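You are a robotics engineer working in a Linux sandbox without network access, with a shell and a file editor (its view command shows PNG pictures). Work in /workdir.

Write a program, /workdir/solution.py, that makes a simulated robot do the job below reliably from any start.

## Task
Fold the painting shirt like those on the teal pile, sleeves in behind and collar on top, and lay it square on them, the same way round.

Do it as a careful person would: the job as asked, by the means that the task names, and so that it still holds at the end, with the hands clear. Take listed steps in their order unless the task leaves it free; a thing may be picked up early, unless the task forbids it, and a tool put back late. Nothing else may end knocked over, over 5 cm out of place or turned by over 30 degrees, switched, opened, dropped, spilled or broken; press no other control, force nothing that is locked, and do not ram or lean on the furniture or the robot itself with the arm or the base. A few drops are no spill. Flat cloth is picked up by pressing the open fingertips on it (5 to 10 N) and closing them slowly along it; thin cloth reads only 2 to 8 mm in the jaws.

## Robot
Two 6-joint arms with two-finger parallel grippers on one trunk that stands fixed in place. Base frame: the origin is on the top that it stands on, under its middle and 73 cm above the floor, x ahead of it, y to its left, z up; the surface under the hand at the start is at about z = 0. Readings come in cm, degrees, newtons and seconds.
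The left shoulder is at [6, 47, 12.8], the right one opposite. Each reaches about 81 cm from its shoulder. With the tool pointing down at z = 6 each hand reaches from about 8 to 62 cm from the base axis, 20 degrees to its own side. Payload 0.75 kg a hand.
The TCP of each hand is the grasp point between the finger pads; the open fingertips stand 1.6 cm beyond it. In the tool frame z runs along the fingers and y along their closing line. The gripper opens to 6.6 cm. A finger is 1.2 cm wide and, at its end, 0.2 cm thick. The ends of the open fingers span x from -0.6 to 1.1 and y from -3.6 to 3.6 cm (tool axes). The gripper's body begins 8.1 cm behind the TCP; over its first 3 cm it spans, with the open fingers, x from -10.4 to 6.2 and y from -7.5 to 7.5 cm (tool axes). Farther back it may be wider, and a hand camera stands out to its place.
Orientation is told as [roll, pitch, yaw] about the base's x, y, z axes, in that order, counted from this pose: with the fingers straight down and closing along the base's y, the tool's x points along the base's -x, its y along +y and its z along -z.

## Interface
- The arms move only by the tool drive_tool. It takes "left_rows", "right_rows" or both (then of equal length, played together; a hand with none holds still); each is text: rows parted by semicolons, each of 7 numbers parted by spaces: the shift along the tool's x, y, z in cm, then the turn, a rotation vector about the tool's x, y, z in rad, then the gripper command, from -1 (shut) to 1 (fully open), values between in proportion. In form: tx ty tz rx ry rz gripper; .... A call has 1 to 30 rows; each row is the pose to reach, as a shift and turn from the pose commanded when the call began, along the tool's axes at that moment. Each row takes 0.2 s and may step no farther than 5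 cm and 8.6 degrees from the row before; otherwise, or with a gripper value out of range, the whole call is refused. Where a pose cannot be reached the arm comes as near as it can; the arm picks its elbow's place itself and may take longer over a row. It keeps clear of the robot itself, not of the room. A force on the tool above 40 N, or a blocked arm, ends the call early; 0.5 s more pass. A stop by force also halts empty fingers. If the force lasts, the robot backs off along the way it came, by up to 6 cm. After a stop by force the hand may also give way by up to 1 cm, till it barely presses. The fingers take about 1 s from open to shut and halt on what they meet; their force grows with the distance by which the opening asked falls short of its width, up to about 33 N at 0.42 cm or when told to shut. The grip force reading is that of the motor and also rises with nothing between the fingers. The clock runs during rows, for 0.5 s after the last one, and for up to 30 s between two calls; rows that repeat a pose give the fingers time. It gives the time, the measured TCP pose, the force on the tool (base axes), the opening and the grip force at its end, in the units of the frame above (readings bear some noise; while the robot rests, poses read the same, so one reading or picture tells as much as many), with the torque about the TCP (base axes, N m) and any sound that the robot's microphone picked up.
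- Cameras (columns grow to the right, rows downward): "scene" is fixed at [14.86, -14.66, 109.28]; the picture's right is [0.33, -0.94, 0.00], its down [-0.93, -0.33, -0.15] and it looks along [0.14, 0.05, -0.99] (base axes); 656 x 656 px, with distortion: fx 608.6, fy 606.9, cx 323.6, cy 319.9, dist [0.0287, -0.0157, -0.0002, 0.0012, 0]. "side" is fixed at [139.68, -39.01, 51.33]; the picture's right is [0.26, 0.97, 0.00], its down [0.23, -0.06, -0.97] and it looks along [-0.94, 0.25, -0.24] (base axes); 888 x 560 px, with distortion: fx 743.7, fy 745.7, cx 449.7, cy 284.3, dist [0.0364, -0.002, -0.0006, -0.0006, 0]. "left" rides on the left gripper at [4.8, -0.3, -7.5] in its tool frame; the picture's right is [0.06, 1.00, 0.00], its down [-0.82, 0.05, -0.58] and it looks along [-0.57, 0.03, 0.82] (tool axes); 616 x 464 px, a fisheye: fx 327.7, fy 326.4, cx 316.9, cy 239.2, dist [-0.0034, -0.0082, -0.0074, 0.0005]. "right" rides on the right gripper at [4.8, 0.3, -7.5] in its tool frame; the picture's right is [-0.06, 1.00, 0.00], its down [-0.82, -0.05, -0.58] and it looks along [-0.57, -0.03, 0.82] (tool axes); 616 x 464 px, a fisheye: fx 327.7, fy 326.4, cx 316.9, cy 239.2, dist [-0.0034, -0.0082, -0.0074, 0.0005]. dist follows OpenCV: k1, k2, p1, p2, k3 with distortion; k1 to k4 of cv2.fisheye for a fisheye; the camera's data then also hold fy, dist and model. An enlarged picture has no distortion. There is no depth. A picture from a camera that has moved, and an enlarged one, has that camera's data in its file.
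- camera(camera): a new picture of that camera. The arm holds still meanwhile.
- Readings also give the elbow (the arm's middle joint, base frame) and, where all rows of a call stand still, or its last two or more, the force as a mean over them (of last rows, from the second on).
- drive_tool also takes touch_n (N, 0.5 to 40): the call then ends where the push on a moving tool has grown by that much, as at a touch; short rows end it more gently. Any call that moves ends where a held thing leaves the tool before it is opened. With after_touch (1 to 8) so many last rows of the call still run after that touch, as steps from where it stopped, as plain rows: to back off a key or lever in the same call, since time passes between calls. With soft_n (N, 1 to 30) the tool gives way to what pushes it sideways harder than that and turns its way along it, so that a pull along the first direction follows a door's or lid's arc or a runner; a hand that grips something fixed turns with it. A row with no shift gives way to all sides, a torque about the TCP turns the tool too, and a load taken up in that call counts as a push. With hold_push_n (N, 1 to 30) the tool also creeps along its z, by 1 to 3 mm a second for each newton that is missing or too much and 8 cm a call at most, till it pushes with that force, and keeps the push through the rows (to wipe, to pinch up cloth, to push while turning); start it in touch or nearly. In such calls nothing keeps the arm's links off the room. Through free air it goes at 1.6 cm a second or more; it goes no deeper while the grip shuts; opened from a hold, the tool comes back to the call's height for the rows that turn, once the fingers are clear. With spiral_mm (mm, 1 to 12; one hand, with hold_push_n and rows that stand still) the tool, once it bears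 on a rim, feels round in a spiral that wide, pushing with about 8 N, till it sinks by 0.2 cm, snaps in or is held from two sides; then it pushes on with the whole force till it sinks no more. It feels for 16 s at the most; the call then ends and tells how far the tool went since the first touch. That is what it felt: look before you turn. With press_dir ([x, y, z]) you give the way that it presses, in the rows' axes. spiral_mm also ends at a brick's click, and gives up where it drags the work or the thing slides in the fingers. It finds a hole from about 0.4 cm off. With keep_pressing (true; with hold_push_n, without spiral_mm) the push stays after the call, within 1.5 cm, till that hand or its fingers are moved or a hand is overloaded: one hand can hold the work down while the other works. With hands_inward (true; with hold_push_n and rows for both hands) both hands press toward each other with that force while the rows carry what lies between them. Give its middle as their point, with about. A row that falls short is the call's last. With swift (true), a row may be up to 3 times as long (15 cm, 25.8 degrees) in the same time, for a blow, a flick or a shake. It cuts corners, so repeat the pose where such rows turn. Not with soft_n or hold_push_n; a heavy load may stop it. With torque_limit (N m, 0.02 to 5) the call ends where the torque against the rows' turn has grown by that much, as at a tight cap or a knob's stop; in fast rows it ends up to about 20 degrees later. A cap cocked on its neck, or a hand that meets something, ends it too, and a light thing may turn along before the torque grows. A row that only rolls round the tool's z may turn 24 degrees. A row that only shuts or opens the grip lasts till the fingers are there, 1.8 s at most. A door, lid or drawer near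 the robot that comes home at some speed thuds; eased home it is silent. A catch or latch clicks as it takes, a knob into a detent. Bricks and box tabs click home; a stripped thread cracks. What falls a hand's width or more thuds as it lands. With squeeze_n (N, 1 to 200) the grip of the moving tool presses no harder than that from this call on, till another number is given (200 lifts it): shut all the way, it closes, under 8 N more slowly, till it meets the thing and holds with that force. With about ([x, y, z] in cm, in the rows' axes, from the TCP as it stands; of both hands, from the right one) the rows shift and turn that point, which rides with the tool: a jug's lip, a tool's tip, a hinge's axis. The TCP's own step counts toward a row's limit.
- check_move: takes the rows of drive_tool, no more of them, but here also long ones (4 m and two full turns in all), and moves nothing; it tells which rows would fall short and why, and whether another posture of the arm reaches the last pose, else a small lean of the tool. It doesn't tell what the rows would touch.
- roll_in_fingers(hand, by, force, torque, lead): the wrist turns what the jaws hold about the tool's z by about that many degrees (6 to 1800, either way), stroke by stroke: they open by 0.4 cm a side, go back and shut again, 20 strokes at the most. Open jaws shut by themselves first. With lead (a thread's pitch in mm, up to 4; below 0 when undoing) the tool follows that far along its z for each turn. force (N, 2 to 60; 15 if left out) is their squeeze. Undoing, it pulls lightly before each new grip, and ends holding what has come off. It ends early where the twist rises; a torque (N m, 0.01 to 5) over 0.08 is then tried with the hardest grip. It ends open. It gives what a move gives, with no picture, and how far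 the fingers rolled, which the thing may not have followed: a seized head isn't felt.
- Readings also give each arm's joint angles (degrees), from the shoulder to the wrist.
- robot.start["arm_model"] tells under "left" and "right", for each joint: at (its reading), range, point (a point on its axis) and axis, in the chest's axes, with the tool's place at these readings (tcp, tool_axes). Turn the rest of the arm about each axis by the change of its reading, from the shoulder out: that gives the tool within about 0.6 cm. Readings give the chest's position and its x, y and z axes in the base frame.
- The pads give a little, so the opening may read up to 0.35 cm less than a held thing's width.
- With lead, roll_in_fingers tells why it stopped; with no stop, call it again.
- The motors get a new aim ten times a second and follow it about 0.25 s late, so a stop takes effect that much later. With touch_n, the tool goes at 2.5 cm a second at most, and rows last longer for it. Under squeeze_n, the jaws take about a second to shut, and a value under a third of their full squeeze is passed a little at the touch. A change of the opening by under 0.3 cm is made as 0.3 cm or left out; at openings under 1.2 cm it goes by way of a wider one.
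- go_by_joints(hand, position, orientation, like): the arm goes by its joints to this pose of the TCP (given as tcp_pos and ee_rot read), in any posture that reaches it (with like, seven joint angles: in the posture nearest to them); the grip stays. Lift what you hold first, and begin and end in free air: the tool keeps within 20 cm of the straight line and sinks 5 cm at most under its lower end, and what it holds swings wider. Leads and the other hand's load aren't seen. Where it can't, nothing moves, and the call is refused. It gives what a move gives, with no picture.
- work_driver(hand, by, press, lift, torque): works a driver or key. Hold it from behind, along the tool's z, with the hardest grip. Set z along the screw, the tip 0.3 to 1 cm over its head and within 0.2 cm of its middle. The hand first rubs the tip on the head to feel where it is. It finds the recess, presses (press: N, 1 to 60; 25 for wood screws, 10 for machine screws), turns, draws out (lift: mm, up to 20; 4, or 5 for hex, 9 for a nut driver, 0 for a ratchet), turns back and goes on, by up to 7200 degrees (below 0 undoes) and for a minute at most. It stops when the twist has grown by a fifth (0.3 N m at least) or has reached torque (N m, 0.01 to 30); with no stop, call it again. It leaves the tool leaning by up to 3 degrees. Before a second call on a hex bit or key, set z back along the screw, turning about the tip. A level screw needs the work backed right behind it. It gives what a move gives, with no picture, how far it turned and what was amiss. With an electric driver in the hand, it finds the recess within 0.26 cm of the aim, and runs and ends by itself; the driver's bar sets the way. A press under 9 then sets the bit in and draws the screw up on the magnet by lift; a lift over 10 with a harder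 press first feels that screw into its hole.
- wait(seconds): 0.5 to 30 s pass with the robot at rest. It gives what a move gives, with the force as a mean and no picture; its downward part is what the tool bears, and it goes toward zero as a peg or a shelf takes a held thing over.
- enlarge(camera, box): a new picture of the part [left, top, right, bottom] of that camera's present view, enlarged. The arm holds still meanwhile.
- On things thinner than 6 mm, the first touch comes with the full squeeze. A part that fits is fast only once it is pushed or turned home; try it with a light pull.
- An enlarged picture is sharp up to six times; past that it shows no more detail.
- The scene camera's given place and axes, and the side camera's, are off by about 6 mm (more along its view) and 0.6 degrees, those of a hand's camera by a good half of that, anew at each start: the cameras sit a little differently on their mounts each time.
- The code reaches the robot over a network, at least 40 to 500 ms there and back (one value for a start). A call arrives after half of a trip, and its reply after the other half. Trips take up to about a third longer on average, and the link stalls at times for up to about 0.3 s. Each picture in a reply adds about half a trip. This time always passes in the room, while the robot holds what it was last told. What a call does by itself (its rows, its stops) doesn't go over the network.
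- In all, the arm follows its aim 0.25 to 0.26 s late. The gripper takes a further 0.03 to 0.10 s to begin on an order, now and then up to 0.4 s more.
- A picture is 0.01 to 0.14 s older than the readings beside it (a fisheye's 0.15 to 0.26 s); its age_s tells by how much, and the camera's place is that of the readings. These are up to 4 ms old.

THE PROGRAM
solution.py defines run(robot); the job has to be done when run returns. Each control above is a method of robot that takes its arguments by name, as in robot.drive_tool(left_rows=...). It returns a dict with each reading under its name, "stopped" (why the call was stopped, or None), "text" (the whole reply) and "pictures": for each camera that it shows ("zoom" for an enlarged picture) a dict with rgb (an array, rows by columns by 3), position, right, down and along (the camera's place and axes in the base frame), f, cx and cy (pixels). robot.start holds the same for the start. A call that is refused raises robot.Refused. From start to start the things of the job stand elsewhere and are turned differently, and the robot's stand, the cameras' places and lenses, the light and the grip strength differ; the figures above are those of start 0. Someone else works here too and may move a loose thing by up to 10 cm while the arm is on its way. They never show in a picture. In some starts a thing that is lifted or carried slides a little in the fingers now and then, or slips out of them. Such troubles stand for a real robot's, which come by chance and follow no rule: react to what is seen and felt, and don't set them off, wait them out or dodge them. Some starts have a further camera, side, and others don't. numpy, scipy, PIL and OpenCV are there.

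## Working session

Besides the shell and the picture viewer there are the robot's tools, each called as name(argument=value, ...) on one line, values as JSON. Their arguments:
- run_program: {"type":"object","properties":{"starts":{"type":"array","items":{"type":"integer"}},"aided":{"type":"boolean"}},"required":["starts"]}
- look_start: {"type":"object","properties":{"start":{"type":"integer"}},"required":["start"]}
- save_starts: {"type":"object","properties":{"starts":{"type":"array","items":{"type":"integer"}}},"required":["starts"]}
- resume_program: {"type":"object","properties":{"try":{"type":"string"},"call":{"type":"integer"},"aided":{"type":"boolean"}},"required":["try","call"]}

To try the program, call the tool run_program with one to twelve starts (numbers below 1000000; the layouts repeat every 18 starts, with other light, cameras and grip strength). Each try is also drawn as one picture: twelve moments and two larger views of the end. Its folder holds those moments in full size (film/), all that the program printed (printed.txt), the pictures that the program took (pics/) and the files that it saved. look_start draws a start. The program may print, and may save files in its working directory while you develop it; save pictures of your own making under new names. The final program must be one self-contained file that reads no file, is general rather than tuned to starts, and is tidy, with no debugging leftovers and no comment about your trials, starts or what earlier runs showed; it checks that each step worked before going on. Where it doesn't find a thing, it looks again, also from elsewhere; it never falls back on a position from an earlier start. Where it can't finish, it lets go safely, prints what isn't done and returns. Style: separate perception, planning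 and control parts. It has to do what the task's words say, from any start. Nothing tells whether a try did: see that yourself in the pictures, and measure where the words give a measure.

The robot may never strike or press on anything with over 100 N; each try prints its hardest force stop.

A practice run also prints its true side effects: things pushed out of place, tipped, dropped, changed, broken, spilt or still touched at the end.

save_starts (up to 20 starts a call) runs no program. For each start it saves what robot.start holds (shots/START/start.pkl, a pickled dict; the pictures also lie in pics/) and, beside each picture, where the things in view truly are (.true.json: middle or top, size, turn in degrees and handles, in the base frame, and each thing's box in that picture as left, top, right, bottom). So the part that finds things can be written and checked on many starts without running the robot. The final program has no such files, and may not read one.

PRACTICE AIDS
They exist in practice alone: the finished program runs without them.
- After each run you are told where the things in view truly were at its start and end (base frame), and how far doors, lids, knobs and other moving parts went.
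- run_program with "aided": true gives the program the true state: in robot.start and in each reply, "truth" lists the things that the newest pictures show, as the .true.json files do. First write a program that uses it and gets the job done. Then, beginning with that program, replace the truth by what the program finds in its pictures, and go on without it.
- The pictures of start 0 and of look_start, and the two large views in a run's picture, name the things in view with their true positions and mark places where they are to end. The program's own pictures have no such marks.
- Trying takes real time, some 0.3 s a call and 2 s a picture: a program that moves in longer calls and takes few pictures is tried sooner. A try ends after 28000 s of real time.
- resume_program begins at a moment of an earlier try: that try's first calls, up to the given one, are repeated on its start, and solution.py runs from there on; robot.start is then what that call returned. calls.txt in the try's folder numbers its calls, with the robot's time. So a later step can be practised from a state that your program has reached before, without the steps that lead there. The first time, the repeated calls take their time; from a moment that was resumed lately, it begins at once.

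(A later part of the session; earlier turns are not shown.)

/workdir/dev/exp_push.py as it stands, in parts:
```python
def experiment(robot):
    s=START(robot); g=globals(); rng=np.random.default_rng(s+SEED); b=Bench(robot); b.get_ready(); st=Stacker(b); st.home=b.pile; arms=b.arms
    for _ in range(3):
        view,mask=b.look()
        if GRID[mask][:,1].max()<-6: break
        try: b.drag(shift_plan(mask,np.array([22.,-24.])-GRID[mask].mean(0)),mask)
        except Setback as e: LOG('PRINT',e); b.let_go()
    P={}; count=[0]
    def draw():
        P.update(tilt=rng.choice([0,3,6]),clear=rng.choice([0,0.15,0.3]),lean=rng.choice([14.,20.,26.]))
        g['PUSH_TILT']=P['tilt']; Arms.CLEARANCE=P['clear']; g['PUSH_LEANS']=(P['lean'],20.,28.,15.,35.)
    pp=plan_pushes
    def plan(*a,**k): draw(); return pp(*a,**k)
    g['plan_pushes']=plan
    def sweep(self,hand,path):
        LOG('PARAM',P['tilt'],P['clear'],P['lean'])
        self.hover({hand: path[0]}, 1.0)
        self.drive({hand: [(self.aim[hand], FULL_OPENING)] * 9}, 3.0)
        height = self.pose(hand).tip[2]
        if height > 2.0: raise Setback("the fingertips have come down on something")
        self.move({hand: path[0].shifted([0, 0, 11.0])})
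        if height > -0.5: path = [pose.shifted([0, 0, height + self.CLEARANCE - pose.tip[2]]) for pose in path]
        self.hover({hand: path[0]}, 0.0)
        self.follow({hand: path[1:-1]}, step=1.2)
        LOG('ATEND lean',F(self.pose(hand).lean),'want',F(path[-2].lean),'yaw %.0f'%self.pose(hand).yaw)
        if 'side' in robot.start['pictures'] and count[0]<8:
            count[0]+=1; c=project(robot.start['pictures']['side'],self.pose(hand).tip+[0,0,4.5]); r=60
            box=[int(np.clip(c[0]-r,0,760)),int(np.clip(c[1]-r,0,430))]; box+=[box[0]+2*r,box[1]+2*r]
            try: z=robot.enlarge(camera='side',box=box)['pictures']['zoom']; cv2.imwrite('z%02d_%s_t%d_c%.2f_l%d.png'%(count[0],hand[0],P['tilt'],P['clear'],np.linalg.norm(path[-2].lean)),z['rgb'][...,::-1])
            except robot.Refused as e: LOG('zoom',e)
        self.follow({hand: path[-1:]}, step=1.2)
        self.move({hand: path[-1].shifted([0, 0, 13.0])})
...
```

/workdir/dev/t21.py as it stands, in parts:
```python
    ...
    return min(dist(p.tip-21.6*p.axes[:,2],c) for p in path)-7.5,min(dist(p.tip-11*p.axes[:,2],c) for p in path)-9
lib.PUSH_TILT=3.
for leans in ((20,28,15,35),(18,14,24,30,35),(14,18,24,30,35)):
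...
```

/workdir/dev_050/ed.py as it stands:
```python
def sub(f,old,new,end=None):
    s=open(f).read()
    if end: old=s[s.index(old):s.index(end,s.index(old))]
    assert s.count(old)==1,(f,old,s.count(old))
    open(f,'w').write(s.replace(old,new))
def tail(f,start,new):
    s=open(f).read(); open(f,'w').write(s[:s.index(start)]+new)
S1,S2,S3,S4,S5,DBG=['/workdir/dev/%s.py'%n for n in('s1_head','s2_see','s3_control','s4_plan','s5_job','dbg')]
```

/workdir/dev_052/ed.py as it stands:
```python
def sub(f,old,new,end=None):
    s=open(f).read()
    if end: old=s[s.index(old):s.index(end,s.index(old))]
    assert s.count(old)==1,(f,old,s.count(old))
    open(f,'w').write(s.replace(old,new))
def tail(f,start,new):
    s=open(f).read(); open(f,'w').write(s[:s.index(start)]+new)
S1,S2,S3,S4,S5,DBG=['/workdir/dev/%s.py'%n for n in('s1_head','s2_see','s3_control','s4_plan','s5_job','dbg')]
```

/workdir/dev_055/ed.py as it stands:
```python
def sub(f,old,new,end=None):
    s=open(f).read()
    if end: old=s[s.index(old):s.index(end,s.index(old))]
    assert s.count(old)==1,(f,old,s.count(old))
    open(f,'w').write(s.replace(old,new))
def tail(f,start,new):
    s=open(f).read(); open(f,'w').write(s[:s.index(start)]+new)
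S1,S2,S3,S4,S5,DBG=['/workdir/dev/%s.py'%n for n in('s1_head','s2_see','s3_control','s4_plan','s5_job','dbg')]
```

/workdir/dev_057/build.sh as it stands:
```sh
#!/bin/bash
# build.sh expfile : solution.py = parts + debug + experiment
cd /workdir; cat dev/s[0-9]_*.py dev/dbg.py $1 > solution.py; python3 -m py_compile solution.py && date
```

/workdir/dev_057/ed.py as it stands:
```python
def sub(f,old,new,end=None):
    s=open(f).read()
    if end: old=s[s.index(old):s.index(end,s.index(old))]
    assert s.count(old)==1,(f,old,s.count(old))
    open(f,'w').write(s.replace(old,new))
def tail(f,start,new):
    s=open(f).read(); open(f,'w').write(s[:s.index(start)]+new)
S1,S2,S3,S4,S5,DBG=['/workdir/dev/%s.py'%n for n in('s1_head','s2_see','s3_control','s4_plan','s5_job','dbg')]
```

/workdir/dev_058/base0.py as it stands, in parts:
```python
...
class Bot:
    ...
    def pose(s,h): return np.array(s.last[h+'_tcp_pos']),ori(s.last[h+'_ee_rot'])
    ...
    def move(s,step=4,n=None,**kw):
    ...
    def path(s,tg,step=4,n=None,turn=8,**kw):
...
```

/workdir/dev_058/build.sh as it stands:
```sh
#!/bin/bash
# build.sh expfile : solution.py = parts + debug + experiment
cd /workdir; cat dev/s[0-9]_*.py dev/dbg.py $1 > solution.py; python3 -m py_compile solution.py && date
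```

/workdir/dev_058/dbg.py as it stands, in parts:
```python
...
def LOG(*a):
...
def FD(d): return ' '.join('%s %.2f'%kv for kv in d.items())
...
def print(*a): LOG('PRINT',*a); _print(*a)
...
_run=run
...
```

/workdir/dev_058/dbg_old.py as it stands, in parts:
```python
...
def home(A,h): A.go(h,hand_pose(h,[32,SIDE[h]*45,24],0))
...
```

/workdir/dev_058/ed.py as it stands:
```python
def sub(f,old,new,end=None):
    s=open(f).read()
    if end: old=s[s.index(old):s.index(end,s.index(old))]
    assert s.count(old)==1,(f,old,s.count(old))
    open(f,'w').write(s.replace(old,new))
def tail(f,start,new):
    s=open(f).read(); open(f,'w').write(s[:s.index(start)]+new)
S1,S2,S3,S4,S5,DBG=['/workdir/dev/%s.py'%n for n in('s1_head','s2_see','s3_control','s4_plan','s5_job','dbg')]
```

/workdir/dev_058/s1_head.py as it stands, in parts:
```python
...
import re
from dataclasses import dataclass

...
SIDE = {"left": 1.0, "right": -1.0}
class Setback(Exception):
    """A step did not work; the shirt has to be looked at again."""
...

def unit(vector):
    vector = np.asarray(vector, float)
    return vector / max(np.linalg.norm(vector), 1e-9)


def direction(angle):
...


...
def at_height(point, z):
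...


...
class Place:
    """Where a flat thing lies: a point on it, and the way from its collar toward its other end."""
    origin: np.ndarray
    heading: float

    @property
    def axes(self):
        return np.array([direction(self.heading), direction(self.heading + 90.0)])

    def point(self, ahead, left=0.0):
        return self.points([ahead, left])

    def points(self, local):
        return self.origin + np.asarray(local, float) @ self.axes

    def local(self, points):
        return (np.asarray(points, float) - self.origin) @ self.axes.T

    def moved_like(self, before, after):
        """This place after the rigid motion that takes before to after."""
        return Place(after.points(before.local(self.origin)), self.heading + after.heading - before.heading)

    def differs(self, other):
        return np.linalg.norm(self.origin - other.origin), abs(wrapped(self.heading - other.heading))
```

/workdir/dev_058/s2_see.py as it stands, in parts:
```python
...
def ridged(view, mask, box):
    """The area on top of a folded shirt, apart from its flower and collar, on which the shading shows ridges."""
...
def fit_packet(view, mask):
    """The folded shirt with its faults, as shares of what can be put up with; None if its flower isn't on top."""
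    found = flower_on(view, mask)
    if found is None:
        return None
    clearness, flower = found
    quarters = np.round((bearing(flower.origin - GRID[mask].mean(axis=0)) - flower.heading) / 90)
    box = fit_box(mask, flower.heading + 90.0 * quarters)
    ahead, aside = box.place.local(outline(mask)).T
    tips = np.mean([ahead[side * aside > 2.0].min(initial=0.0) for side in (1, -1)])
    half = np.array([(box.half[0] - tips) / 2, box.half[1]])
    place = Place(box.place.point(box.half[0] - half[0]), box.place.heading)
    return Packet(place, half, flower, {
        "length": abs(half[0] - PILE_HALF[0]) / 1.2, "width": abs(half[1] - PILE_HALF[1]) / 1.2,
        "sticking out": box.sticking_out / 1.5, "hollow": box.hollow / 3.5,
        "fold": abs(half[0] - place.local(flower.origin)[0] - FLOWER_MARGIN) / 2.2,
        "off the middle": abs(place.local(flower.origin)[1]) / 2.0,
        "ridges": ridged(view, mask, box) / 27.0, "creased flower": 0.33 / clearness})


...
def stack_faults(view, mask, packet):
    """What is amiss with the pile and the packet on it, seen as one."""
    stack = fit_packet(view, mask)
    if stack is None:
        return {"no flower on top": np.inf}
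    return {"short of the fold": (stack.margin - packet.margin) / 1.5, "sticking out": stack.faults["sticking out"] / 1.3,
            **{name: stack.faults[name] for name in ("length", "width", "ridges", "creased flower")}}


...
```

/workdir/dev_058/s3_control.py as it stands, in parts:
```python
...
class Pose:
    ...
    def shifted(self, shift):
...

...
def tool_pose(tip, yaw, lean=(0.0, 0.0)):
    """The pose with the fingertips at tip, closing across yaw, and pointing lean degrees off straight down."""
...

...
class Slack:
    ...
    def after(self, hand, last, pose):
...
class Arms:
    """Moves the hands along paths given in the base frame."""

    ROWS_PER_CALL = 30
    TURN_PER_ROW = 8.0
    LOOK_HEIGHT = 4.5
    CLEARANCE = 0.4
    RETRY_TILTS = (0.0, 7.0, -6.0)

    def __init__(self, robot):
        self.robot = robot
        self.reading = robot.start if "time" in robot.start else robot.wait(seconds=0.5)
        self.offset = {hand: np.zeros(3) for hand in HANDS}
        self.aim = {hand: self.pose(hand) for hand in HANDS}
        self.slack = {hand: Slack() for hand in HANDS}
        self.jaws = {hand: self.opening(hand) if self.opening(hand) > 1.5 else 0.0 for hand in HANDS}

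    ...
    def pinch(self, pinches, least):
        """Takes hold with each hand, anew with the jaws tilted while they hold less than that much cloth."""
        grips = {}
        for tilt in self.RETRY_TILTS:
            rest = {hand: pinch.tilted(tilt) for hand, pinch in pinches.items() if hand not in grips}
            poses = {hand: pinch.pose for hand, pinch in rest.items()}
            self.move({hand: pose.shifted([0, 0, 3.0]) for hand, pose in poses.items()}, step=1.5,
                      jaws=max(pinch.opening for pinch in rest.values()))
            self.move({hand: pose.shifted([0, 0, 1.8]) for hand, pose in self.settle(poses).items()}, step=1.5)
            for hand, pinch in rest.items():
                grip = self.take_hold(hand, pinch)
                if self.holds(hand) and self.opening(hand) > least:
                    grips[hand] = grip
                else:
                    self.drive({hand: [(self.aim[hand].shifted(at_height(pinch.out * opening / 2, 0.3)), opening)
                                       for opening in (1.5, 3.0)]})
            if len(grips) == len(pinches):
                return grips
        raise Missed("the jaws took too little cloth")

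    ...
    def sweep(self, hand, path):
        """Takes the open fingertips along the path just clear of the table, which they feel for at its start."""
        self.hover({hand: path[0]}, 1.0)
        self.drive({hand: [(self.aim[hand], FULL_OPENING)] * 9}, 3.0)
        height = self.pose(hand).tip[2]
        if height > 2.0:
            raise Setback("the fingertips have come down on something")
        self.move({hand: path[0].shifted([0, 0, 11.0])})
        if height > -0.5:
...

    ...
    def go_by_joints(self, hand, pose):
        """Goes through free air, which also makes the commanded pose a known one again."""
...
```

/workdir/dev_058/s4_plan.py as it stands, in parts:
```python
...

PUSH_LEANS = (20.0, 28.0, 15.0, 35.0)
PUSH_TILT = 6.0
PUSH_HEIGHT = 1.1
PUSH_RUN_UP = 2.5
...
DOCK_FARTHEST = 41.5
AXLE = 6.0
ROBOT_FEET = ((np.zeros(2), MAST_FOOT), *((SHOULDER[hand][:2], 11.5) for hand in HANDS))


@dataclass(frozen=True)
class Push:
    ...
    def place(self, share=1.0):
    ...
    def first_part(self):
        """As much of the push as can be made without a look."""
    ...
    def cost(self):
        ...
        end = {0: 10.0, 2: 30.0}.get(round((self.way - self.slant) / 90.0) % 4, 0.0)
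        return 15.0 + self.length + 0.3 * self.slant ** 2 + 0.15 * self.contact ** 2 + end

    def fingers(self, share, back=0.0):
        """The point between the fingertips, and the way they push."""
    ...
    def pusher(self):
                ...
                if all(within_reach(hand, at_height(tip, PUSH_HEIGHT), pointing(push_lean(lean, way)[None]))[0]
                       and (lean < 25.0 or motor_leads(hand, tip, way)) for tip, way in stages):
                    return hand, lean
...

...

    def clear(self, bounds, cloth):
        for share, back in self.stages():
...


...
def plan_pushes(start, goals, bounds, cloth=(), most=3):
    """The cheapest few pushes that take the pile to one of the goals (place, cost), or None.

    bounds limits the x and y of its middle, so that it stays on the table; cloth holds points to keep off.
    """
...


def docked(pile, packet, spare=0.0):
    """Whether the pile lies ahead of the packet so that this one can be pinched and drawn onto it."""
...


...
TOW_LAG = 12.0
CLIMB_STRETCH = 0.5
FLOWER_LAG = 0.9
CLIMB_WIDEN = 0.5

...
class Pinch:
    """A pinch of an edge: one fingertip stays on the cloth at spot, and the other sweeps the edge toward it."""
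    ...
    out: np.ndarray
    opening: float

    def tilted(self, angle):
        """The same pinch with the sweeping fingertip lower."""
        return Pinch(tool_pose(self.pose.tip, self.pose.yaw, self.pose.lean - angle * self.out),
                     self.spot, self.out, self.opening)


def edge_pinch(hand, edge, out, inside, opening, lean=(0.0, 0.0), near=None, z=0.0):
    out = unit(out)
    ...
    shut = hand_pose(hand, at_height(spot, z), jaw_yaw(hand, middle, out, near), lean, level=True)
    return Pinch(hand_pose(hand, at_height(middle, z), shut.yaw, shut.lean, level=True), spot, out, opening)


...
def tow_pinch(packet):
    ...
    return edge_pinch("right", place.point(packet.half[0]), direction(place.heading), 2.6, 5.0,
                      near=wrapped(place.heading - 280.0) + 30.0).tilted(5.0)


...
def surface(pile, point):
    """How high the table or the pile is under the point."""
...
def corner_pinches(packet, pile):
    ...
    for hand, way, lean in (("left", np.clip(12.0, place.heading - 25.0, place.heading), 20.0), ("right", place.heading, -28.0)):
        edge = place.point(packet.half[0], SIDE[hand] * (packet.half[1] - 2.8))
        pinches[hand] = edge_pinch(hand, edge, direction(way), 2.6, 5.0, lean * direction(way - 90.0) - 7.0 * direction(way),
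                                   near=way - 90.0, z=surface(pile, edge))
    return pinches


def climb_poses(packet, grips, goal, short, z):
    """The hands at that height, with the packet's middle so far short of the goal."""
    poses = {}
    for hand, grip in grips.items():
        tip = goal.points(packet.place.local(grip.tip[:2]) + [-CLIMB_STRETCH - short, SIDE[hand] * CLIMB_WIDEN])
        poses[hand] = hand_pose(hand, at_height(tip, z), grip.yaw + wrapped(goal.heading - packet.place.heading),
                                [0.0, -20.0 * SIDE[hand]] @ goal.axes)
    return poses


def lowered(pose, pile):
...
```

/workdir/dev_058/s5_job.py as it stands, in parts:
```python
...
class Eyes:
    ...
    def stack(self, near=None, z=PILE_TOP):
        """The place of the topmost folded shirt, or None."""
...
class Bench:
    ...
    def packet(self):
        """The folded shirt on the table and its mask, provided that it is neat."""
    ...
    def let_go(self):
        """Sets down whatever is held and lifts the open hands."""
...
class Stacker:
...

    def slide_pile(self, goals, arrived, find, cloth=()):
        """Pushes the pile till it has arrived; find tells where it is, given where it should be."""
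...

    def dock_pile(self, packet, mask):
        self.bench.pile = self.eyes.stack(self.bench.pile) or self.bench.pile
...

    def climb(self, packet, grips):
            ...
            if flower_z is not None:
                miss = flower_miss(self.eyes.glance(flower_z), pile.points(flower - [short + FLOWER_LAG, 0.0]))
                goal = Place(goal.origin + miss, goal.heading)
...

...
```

View /workdir/dev/m1.png

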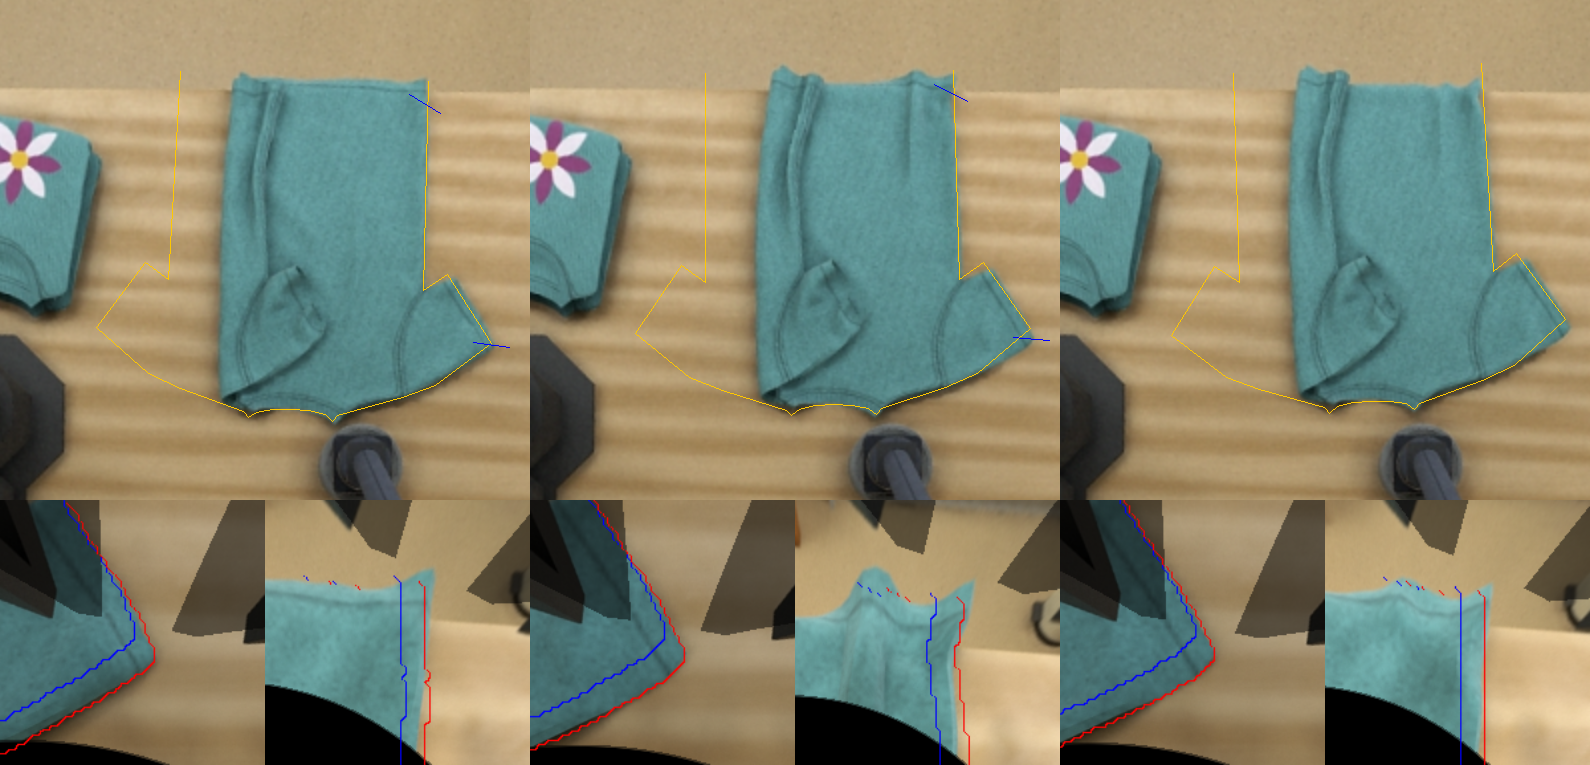

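```bash
cd /workdir; cat > dev/t22.py <<'E'
import sys,glob,re,collections
R=collections.defaultdict(list)
for run in sys.argv[1:]:
  for d in sorted(glob.glob(f'/workdir/runs/{run}_start*')):
    step='';seq={}
    def flush():
        for h,o in seq.items(): R[step,h].append((d.split('/')[-1].replace('_start','/'),o))
        seq.clear()
    for l in open(d+'/log.txt'):
        if l.startswith('== '): flush(); step=l.split()[1]
        m=re.match(r'  pinched (\w)\[(.*?)\].* o([\d.]+)',l)
        if m:
            h=m[1]
            if step=='fold_side': h+='_hem' if float(m[2].split(',')[0])>30 else '_cuff'
            seq.setdefault(h,[]).append(float(m[3]))
    flush()
import numpy as np
for k,v in sorted(R.items()):
    f=[o[0] for _,o in v]; print(k,len(v),'first: pct',np.percentile(f,[5,25,50,75,95]).round(2),'retries',sum(len(o)>1 for _,o in v)); print('    ',' '.join('%s%s'%(n,o) for n,o in v if len(o)>1).replace(', ',','))
E
python3 dev/t22.py 055 056 057 058
```

```text
('fold_in_half', 'l') 35 first: pct [0.21 0.4  0.44 0.51 0.55] retries 3
     055/5[0.0,0.3] 058/18[0.22,0.2,0.2] 058/20[0.2,0.42]
('fold_in_half', 'r') 35 first: pct [0.38 0.42 0.46 0.49 0.55] retries 1
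     055/6[0.23,0.2,0.43]
('fold_side', 'l_cuff') 39 first: pct [0.22 0.25 0.28 0.3  0.4 ] retries 1
     055/7[0.0,0.24]
('fold_side', 'l_hem') 40 first: pct [0.19 0.22 0.24 0.27 0.34] retries 1
     058/12[0.07,0.26]
('fold_side', 'r_cuff') 40 first: pct [0.09 0.26 0.27 0.3  0.34] retries 3
     058/20[0.09,0.0,0.0] 058/20[0.0,0.0,0.0] 058/20[0.0,0.0,0.0]
('fold_side', 'r_hem') 39 first: pct [0.22 0.29 0.35 0.39 0.44] retries 0
     
('lay_on_pile', 'l') 22 first: pct [0.13 0.4  0.5  0.59 0.64] retries 3
     055/3[0.0,0.0,0.48] 058/13[0.2,0.39] 058/16[0.13,0.13,0.17]
('lay_on_pile', 'r') 22 first: pct [0.48 0.56 0.64 0.7  0.72] retries 0
     
('lay_out', 'l') 136 first: pct [0.22 0.28 0.34 0.38 0.5 ] retries 3
     057/25[0.0,0.25] 057/25[0.0,0.19,0.19] 058/20[0.0,0.0,0.0]
('lay_out', 'r') 136 first: pct [0.22 0.27 0.31 0.41 0.5 ] retries 3
     055/11[0.19,0.2,0.19] 057/29[0.17,0.21] 058/18[0.2,0.18,0.18]
('let_go', 'l') 3 first: pct [0.13 0.13 0.13 0.14 0.15] retries 3
     058/16[0.13,0.15,0.15] 058/16[0.15,0.11,0.17] 058/16[0.13,0.11,0.15]
('let_go', 'r') 8 first: pct [0.42 0.52 0.55 0.62 0.64] retries 0
     
('reposition', 'l') 2 first: pct [0.24 0.27 0.3  0.34 0.37] retries 0
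     
('reposition', 'r') 16 first: pct [0.26 0.32 0.42 0.48 0.51] retries 0
     
('seek_collar', 'l') 21 first: pct [0.19 0.23 0.33 0.42 0.49] retries 0
     
('seek_collar', 'r') 45 first: pct [0.18 0.27 0.34 0.42 0.51] retries 2
     055/4[0.0,0.2] 057/32[0.15,0.19]
('turn_packet', 'r') 33 first: pct [0.36 0.39 0.49 0.54 0.61] retries 1
     058/22[0.36,0.34]
('turn_round', 'l') 13 first: pct [0.13 0.32 0.41 0.46 0.53] retries 1
     057/35[0.0,0.17,0.1]
('turn_round', 'r') 13 first: pct [0.22 0.34 0.41 0.47 0.52] retries 0
     
```

```bash
cd /workdir/dev; cat > p.py <<'E'
from ed import *
sub(S1,'''def unit(vector):''','''class Perched(Setback):
    """The fingertips have come down on something instead of beside it."""


def unit(vector):''')
sub(S3,'''    CLEARANCE = 0.4
    RETRY_TILTS = (0.0, 7.0, -6.0)
''','''    PINCH_VARIANTS = ((0.0, 0.0), (6.0, 1.0), (-3.0, 2.0))
''')
sub(S3,'''anew with the jaws tilted while they hold less than that much cloth."""
        grips = {}
        for tilt in self.RETRY_TILTS:
            rest = {hand: pinch.tilted(tilt) for hand, pinch in pinches.items() if hand not in grips}''',
'''anew tilted and farther in while the jaws hold less than that much cloth."""
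        grips = {}
        for variant in self.PINCH_VARIANTS:
            rest = {hand: pinch.varied(*variant) for hand, pinch in pinches.items() if hand not in grips}''')
sub(S3,'''            raise Setback("the fingertips have come down on something")''','''            raise Perched("the fingertips have come down on something")''')
sub(S3,'height + self.CLEARANCE - pose.tip[2]','height - pose.tip[2]')
sub(S3,'path just clear of the table, which','path at the height of the table, which')
sub(S3,'''        for _ in range(3):
            try:
                return self.go_by_joints(hand, pose)
            except Setback:
                self.move({hand: self.aim[hand].shifted(0.35 * (pose.tip - self.aim[hand].tip) + [0.0, 0.0, 3.0])})
        return self.go_by_joints(hand, pose)
''','''        for _ in range(3):
            try:
                self.go_by_joints(hand, pose)
                break
            except Setback:
                self.move({hand: self.aim[hand].shifted(0.35 * (pose.tip - self.aim[hand].tip) + [0.0, 0.0, 3.0])})
        else:
            self.go_by_joints(hand, pose)
        if self.reading["stopped"]:
            raise Setback(self.reading["stopped"])
''')
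sub(S4,'''PUSH_LEANS = (20.0, 28.0, 15.0, 35.0)
PUSH_TILT = 6.0''','''PUSH_LEANS = (15.0, 20.0, 25.0, 30.0, 35.0)
PUSH_TILT = 3.0''')
sub(S4,'''AXLE = 6.0
''','''AXLE = 6.0

# Furniture may stand beside the table, behind and to the left of this point.
ROOM_CORNER = np.array([23.0, 60.0])
''')
sub(S4,'''    @property
    def cost(self):''','''    @property
    def crowding(self):
        """By how much the wrist has too little room at the start."""
        tip, way = self.fingers(0.0, PUSH_RUN_UP)
        wrist = tip - 5.5 * direction(way)
        return max(9.0 - np.linalg.norm(np.maximum((wrist - ROOM_CORNER) * [1, -1], 0.0)), 0.0)

    @property
    def cost(self):''')
sub(S4,'0.15 * self.contact ** 2 + end','0.15 * self.contact ** 2 + 3.0 * self.crowding + end')
sub(S4,'lean < 25.0 or motor_leads','lean < 24.0 or motor_leads')
s=open(S4).read()
a=s.index('    def clear(self, bounds, cloth):'); b=s.index('def docked(')
t=s[a:b].replace('cloth holds points','obstacles are points').replace('cloth','obstacles')
open(S4,'w').write(s[:a]+t+s[b:])
sub(S4,'''    opening: float

    def tilted(self, angle):
        """The same pinch with the sweeping fingertip lower."""
        return Pinch(tool_pose(self.pose.tip, self.pose.yaw, self.pose.lean - angle * self.out),
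                     self.spot, self.out, self.opening)
''','''    opening: float
    inward: np.ndarray

    def varied(self, tilt, farther_in=0.0):
        """The same pinch with the sweeping fingertip lower, and moved into the cloth."""
        shift = farther_in * self.inward
        return replace(self, spot=self.spot + shift, pose=tool_pose(self.pose.tip + at_height(shift, 0.0), self.pose.yaw,
                                                                    self.pose.lean - tilt * self.out))
''')
sub(S1,'import dataclass','import dataclass, replace')
sub(S4,'level=True), spot, out, opening)','level=True), spot, out, opening, -out)')
sub(S4,'.tilted(5.0)','.varied(5.0)')
sub(S4,'''        edge = place.point(packet.half[0], SIDE[hand] * (packet.half[1] - 2.8))
        pinches[hand] = edge_pinch(hand, edge, direction(way), 2.6, 5.0, lean * direction(way - 90.0) - 7.0 * direction(way),
                                   near=way - 90.0, z=surface(pile, edge))
''','''        edge = place.point(packet.half[0], SIDE[hand] * (packet.half[1] - CORNER_INSIDE[hand]))
        pinch = edge_pinch(hand, edge, direction(way), 2.6, 5.0, lean * direction(way - 90.0) - 7.0 * direction(way),
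                           near=way - 90.0, z=surface(pile, edge))
        pinches[hand] = replace(pinch, inward=[-0.4, -0.8 * SIDE[hand]] @ place.axes)
''')
sub(S4,'''CLIMB_STRETCH = 0.5
FLOWER_LAG = 0.9
''','''CORNER_INSIDE = {"left": 3.4, "right": 2.8}
CLIMB_STRETCH = 0.5
FLOWER_LAG = np.array([0.9, -0.3])
''')
sub(S4,'''    """The hands at that height, with the packet's middle so far short of the goal."""
    poses = {}
    for hand, grip in grips.items():
        tip = goal.points(packet.place.local(grip.tip[:2]) + [-CLIMB_STRETCH - short, SIDE[hand] * CLIMB_WIDEN])
''','''    """The hands at that height, with the packet's middle so far short of the goal.

    The more the way turns to the left, the more the right hand truly gains on the left one, which is made up for.
    """
    poses, skew = {}, np.clip(0.04 * (goal.heading - 21.0), 0.0, 0.6)
    for hand, grip in grips.items():
        tip = goal.points(packet.place.local(grip.tip[:2])
                          + [SIDE[hand] * skew - CLIMB_STRETCH - short, SIDE[hand] * CLIMB_WIDEN])
''')
sub(S5,'flower - [short + FLOWER_LAG, 0.0]','flower - FLOWER_LAG - [short, 0.0]')
sub(S5,'''    def slide_pile(''','''    def slide_pile(self, goals, arrived, find, obstacles=()):
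        """Pushes the pile till it has arrived; find tells where it is, given where it should be."""
        bounds = np.maximum([DOCK_FARTHEST, 42.0], self.home.origin + 1.5)
        run_up = PUSH_RUN_UP
        for _ in range(10):
            if arrived(self.bench.pile):
                return
            pushes = plan_pushes(self.bench.pile, goals, bounds, obstacles)
            if pushes is None:
                raise Setback("there is no way to slide the pile")
            push = pushes[0].first_part()
            try:
                self.arms.sweep(*push.path(run_up))
                self.bench.pile, run_up = find(push.place()) or push.place(), PUSH_RUN_UP
            except Setback as setback:
                print(f"Pushing anew: {setback}")
                self.bench.let_go()
                self.bench.pile = find(push.place(0.5)) or self.bench.pile
                if isinstance(setback, Perched):
                    run_up = PUSH_RUN_UP + 2.0
                elif self.bench.pile.differs(push.start)[0] < 1.0:
                    obstacles = np.array([*obstacles, push.fingers(0.0, run_up + 2.0)[0]])
        raise Setback("the pile doesn't go where it is pushed")

''','    def dock_pile(')
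sub(S2,'"ridges": ridged(view, mask, box) / 27.0, "creased flower": 0.33 / clearness}','"ridges": ridged(view, mask, box) / 32.0, "creased flower": 0.28 / clearness}')
sub(S2,'''    return {"short of the fold": (stack.margin - packet.margin) / 1.5, "sticking out": stack.faults["sticking out"] / 1.3,
            **{name: stack.faults[name] for name in ("length", "width", "ridges", "creased flower")}}''',
'''    return {"short of the fold": (stack.margin - packet.margin) / 2.2,
            **{name: stack.faults[name] / 1.4 for name in ("length", "width", "sticking out", "ridges", "creased flower")}}''')
E
python3 p.py; cat > exp.py <<'E'
def experiment(robot):
    after(Bench,'check',lambda *a: None,lambda s,f,w: LOG('CHECK',w,FD(f)))
    _run(robot)
E
grep -h "^CHECK" ../runs/058_*/log.txt | grep -v "first side" | cut -c1-220 | grep "on the pile"; sed -i 's/^lib.PUSH_TILT=3.//; s/^for leans in .*/for leans in (PUSH_LEANS,):/' t21.py; time python3 t21.py
```

```text
CHECK the shirt doesn't lie neatly on the pile short of the fold -0.07 sticking out 0.15 length 0.66 width 0.32 ridges 0.02 creased flower 0.75
CHECK the shirt doesn't lie neatly on the pile short of the fold -0.12 sticking out 0.30 length 0.72 width 0.32 ridges 0.15 creased flower 0.76
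CHECK the shirt doesn't lie neatly on the pile short of the fold -0.41 sticking out 0.19 length 0.87 width 0.30 ridges 0.09 creased flower 0.78
CHECK the shirt doesn't lie neatly on the pile short of the fold -0.50 sticking out 0.87 length 0.44 width 0.54 ridges 0.83 creased flower 0.81
CHECK the shirt doesn't lie neatly on the pile short of the fold -0.02 sticking out 0.22 length 0.58 width 0.18 ridges 0.24 creased flower 0.88
CHECK the shirt doesn't lie neatly on the pile short of the fold -0.33 sticking out 0.13 length 0.96 width 0.01 ridges 0.31 creased flower 0.97
CHECK the shirt doesn't lie neatly on the pile short of the fold -0.40 sticking out 0.25 length 0.68 width 0.73 ridges 1.27 creased flower 0.91
CHECK the shirt doesn't lie neatly on the pile short of the fold -0.39 sticking out 0.94 length 0.63 width 0.19 ridges 0.15 creased flower 0.79
CHECK the shirt doesn't lie neatly on the pile short of the fold -0.15 sticking out 0.54 length 0.71 width 0.20 ridges 0.99 creased flower 0.84
CHECK the shirt doesn't lie neatly on the pile short of the fold -0.22 sticking out 0.27 length 0.79 width 0.01 ridges 0.09 creased flower 0.73
CHECK the shirt doesn't lie neatly on the pile short of the fold -0.71 sticking out 0.30 length 0.80 width 0.11 ridges 0.10 creased flower 0.89
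(15.0, 20.0, 25.0, 30.0, 35.0)
0 [34. 48. 14.] (22, 70) true [2.2 3. ] cons [ 0.3 -0.1] l15 w-90 s0 l15 t-27 c2.3 | l15 w-90 s0 l30 t43 c-1.9[39.  4. 30.]
1 [31. 48. -8.] (22, 68) true [1.8 1.3] cons [-1.1 -1. ] l15 w-90 s0 l46 t38 c-1.1[39.  4. 30.]
2 [ 31.  43. -12.] (13, 62) true [11.4 10.7] cons [1.5 0.5] l15 w-90 s2 l41 t42 c-1.3[39.  4. 30.]
3 [39. 35. -6.] (20, 63) true [15.6 15.6] cons [11.6 11.5] l15 w-90 s0 l15 t-9 c0.8 | l15 w-90 s0 l17 t45 c-3.5[39.  4. 30.]
4 [31. 38. -2.] (23, 61) true [0.1 0.7] cons [-0.4  0.1] l15 w-90 s-1 l36 t32 c-1.2[39.  4. 30.]
5 [ 28.  35. -10.] (23, 61) true [1.8 2.7] cons [1.  1.9] l15 w-90 s0 l27 t49 c-2.3 | l15 w-90 s0 l7 t-9 c1.7[39.  4. 30.]
6 [41. 52.  9.] (21.5, 70) true [9.6 9.2] cons [8.1 7.5] l15 w-90 s0 l27 t-32 c1.5 | l15 w-90 s0 l23 t53 c-3.1[39.  4. 30.]
7 [32. 36. -8.] (20, 61) true [6.7 6.8] cons [3.6 3.8] l15 w-90 s0 l33 t38 c-1.5[39.  4. 30.]
8 [38. 41.  4.] (15, 64) true [15.5 15.4] cons [7.  6.6] l15 w-90 s0 l16 t-20 c1.5 | l15 w-90 s-1 l21 t46 c-2.8[39.  4. 30.]
9 [ 39.  51. -24.] (22, 68) true [11.  10.8] cons [7.  6.4] l15 w-90 s0 l51 t50 c-1.3[40.  2. 26.]
10 [32. 46.  2.] (11, 62) true [11.6 10.7] cons [-0.4 -1.3] l15 w-90 s-3 l45 t24 c-0.7[41.  2. 26.]
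11 [32. 39. 20.] (19.5, 63) true [4.  4.9] cons [-0.3  0.4] l15 w-90 s0 l6 t-25 c5.4 | l15 w-90 s-1 l31 t35 c-1.5[39.  4. 30.]
12 [ 34.  43. -25.] (19, 68) true [13.6 12.6] cons [5.4 5.5] l15 w-90 s4 l41 t55 c-1.7[39.  4. 30.]
13 [30. 40. -8.] (20.5, 66) true [5.  5.4] cons [ 0.2 -0.2] l15 w-90 s1 l38 t38 c-1.3[39.  4. 30.]
14 [35. 39. 14.] (22, 60) true [2.5 3. ] cons [1.5 2.1] l15 w-90 s0 l14 t-24 c2.3 | l15 w-90 s0 l22 t40 c-2.3[39.  4. 30.]
15 [ 34.  38. -22.] (21, 60) true [9.4 9. ] cons [8.  7.1] l15 w-90 s3 l36 t52 c-1.9[39.  4. 30.]
16 [31. 41.  4.] (16, 67) true [7.1 7.8] cons [-2.3 -2. ] l15 w-90 s-2 l40 t22 c-0.7[40.  2. 26.]
17 [36. 46. -1.] (19, 64) true [7.6 6.9] cons [3.6 2.6] l15 w-90 s-4 l44 t24 c-0.7[41.  2. 23.]
real	0m1.907s
user	0m1.961s
sys	0m0.075s
```

```bash
cd /workdir; dev/build.sh dev/exp.py && N=150 python3 dev/smoke.py 2>&1 | tail -5; python3 dev/t8.py 2>&1 | tail -8; cd dev; python3 t9.py 100 | cut -c1-220
```

```text
KeyboardInterrupt

PRINT EXC KeyboardInterrupt()
END #182 real 3
EXC KeyboardInterrupt()
side Place(origin=array([5.8, 0. ]), heading=4.0)
half None
towed
dock None
Place(origin=array([38.88289188,  2.74562904]), heading=np.float64(28.02965027086919))
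climb None
undo SETBACK there is no way to slide the pile
Place(origin=array([38.88289188,  2.74562904]), heading=np.float64(28.02965027086919)) Place(origin=array([30.6961899 , 37.96205157]), heading=np.float64(-1.0925040826237762))
0 [34. 48. 14.] l15 w-90 l15 t-27 | l15 w-90 l12 t15 | l15 w-90 l24 t18 [42.  4. 25.] <<>> r25 w90 l18 t-22 | l15 w90 l28 t23
1 [31. 48. -8.] l15 w-90 l24 t22 | l15 w-90 l22 t13 | r15 w90 l10 t-44 | l15 w-90 l13 t34 [41.  2. 23.] <<>> r25 w90 l18 t-11 | r35 w90 l3 t-5 | l15 w90 l27 t-13
2 [ 31.  43. -12.] l15 w-90 l22 t21 | l15 w-90 l12 t22 | l15 w-90 l11 t2 [40.  4. 24.] <<>> r25 w90 l16 t-10 | l15 w-180 l4 t3 (2s) | l15 w90 l25 t-18
3 [39. 35. -6.] l15 w-90 l15 t11 | l15 w-90 l22 t23 | r15 w90 l3 t4 | l15 w-90 l4 t8 [39.  1. 21.] <<>> r35 w90 l27 t-32 | l15 w90 l9 t-0
4 [31. 38. -2.] l15 w-90 l17 t15 | l15 w-90 l20 t17 [42.  5. 30.] <<>> r35 w90 l15 t-9 (13s) | r35 w90 l3 t-5 | l15 w90 l19 t-12
5 [ 28.  35. -10.] l15 w-90 l26 t46 | l15 w-90 l9 t-8 [40.  5. 38.] <<>> r20 w90 l16 t-30 (14s) | l15 w-180 l8 t4 | l15 w90 l16 t-11
6 [41. 52.  9.] l15 w-90 l28 t-34 | l15 w-90 l24 t55 [43.  3. 33.] <<>> r20 w90 l18 t-43 | l15 w90 l4 t11 | l15 w90 l27 t10
7 [32. 36. -8.] l15 w-90 l12 t15 | l15 w-90 l23 t19 [39.  5. 27.] <<>> r30 w90 l16 t-10 | l15 w90 l16 t-29
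8 [38. 41.  4.] l15 w-90 l18 t-22 | l15 w-90 l22 t45 [37.  4. 33.] <<>> r35 w90 l24 t-58 | l15 w90 l17 t18
9 [ 39.  51. -24.] l15 w-90 l27 t32 | l15 w-90 l24 t18 [40.  4. 26.] <<>> r20 w90 l15 t-18 | r35 w90 l4 t3 | l15 w90 l31 t-20
10 [32. 46.  2.] l15 w-90 l23 t14 | l15 w-90 l9 t-22 | l15 w-90 l13 t31 [39.  5. 31.] <<>> r35 w90 l26 t-31 | l15 w90 l18 t3
11 [32. 39. 20.] l15 w-90 l6 t-25 | l15 w-90 l14 t9 | l15 w-90 l22 t16 [39.  3. 22.] <<>> r15 w90 l16 t-20 | l15 w90 l21 t13
12 [ 34.  43. -25.] l15 w-90 l16 t40 | l15 w-90 l10 t-13 | l15 w-90 l15 t16 [41.  3. 21.] <<>> r30 w90 l20 t-12 (11s) | l15 w90 l14 t16 | l15 w90 l10 t-50
13 [30. 40. -8.] l15 w-90 l19 t20 | l15 w-90 l24 t4 [42.  1. 22.] <<>> r35 w90 l18 t0 (12s) | r35 w90 l4 t-3 | l15 w90 l19 t-20
14 [35. 39. 14.] l15 w-90 l18 t-22 | l15 w-90 l19 t36 [39.  5. 28.] <<>> r20 w90 l18 t-32 | l15 w90 l17 t18
15 [ 34.  38. -22.] l15 w-90 l15 t23 | l15 w-90 l20 t35 [37.  6. 30.] <<>> r15 w90 l14 t-16 | l15 w90 l20 t-35 | l15 w-180 l5 t2
16 [31. 41.  4.] l15 w-90 l18 t10 | l15 w-90 l21 t7 [41.  5. 23.] <<>> r30 w90 l16 t-10 | l15 w90 l21 t-0
17 [36. 46. -1.] l15 w-90 l25 t14 | l15 w-90 l9 t-22 | l15 w-90 l11 t41 [40.  5. 31.] <<>> r20 w90 l15 t-27 | r35 w90 l3 t4 | l15 w90 l26 t5
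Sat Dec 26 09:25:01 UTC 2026
```

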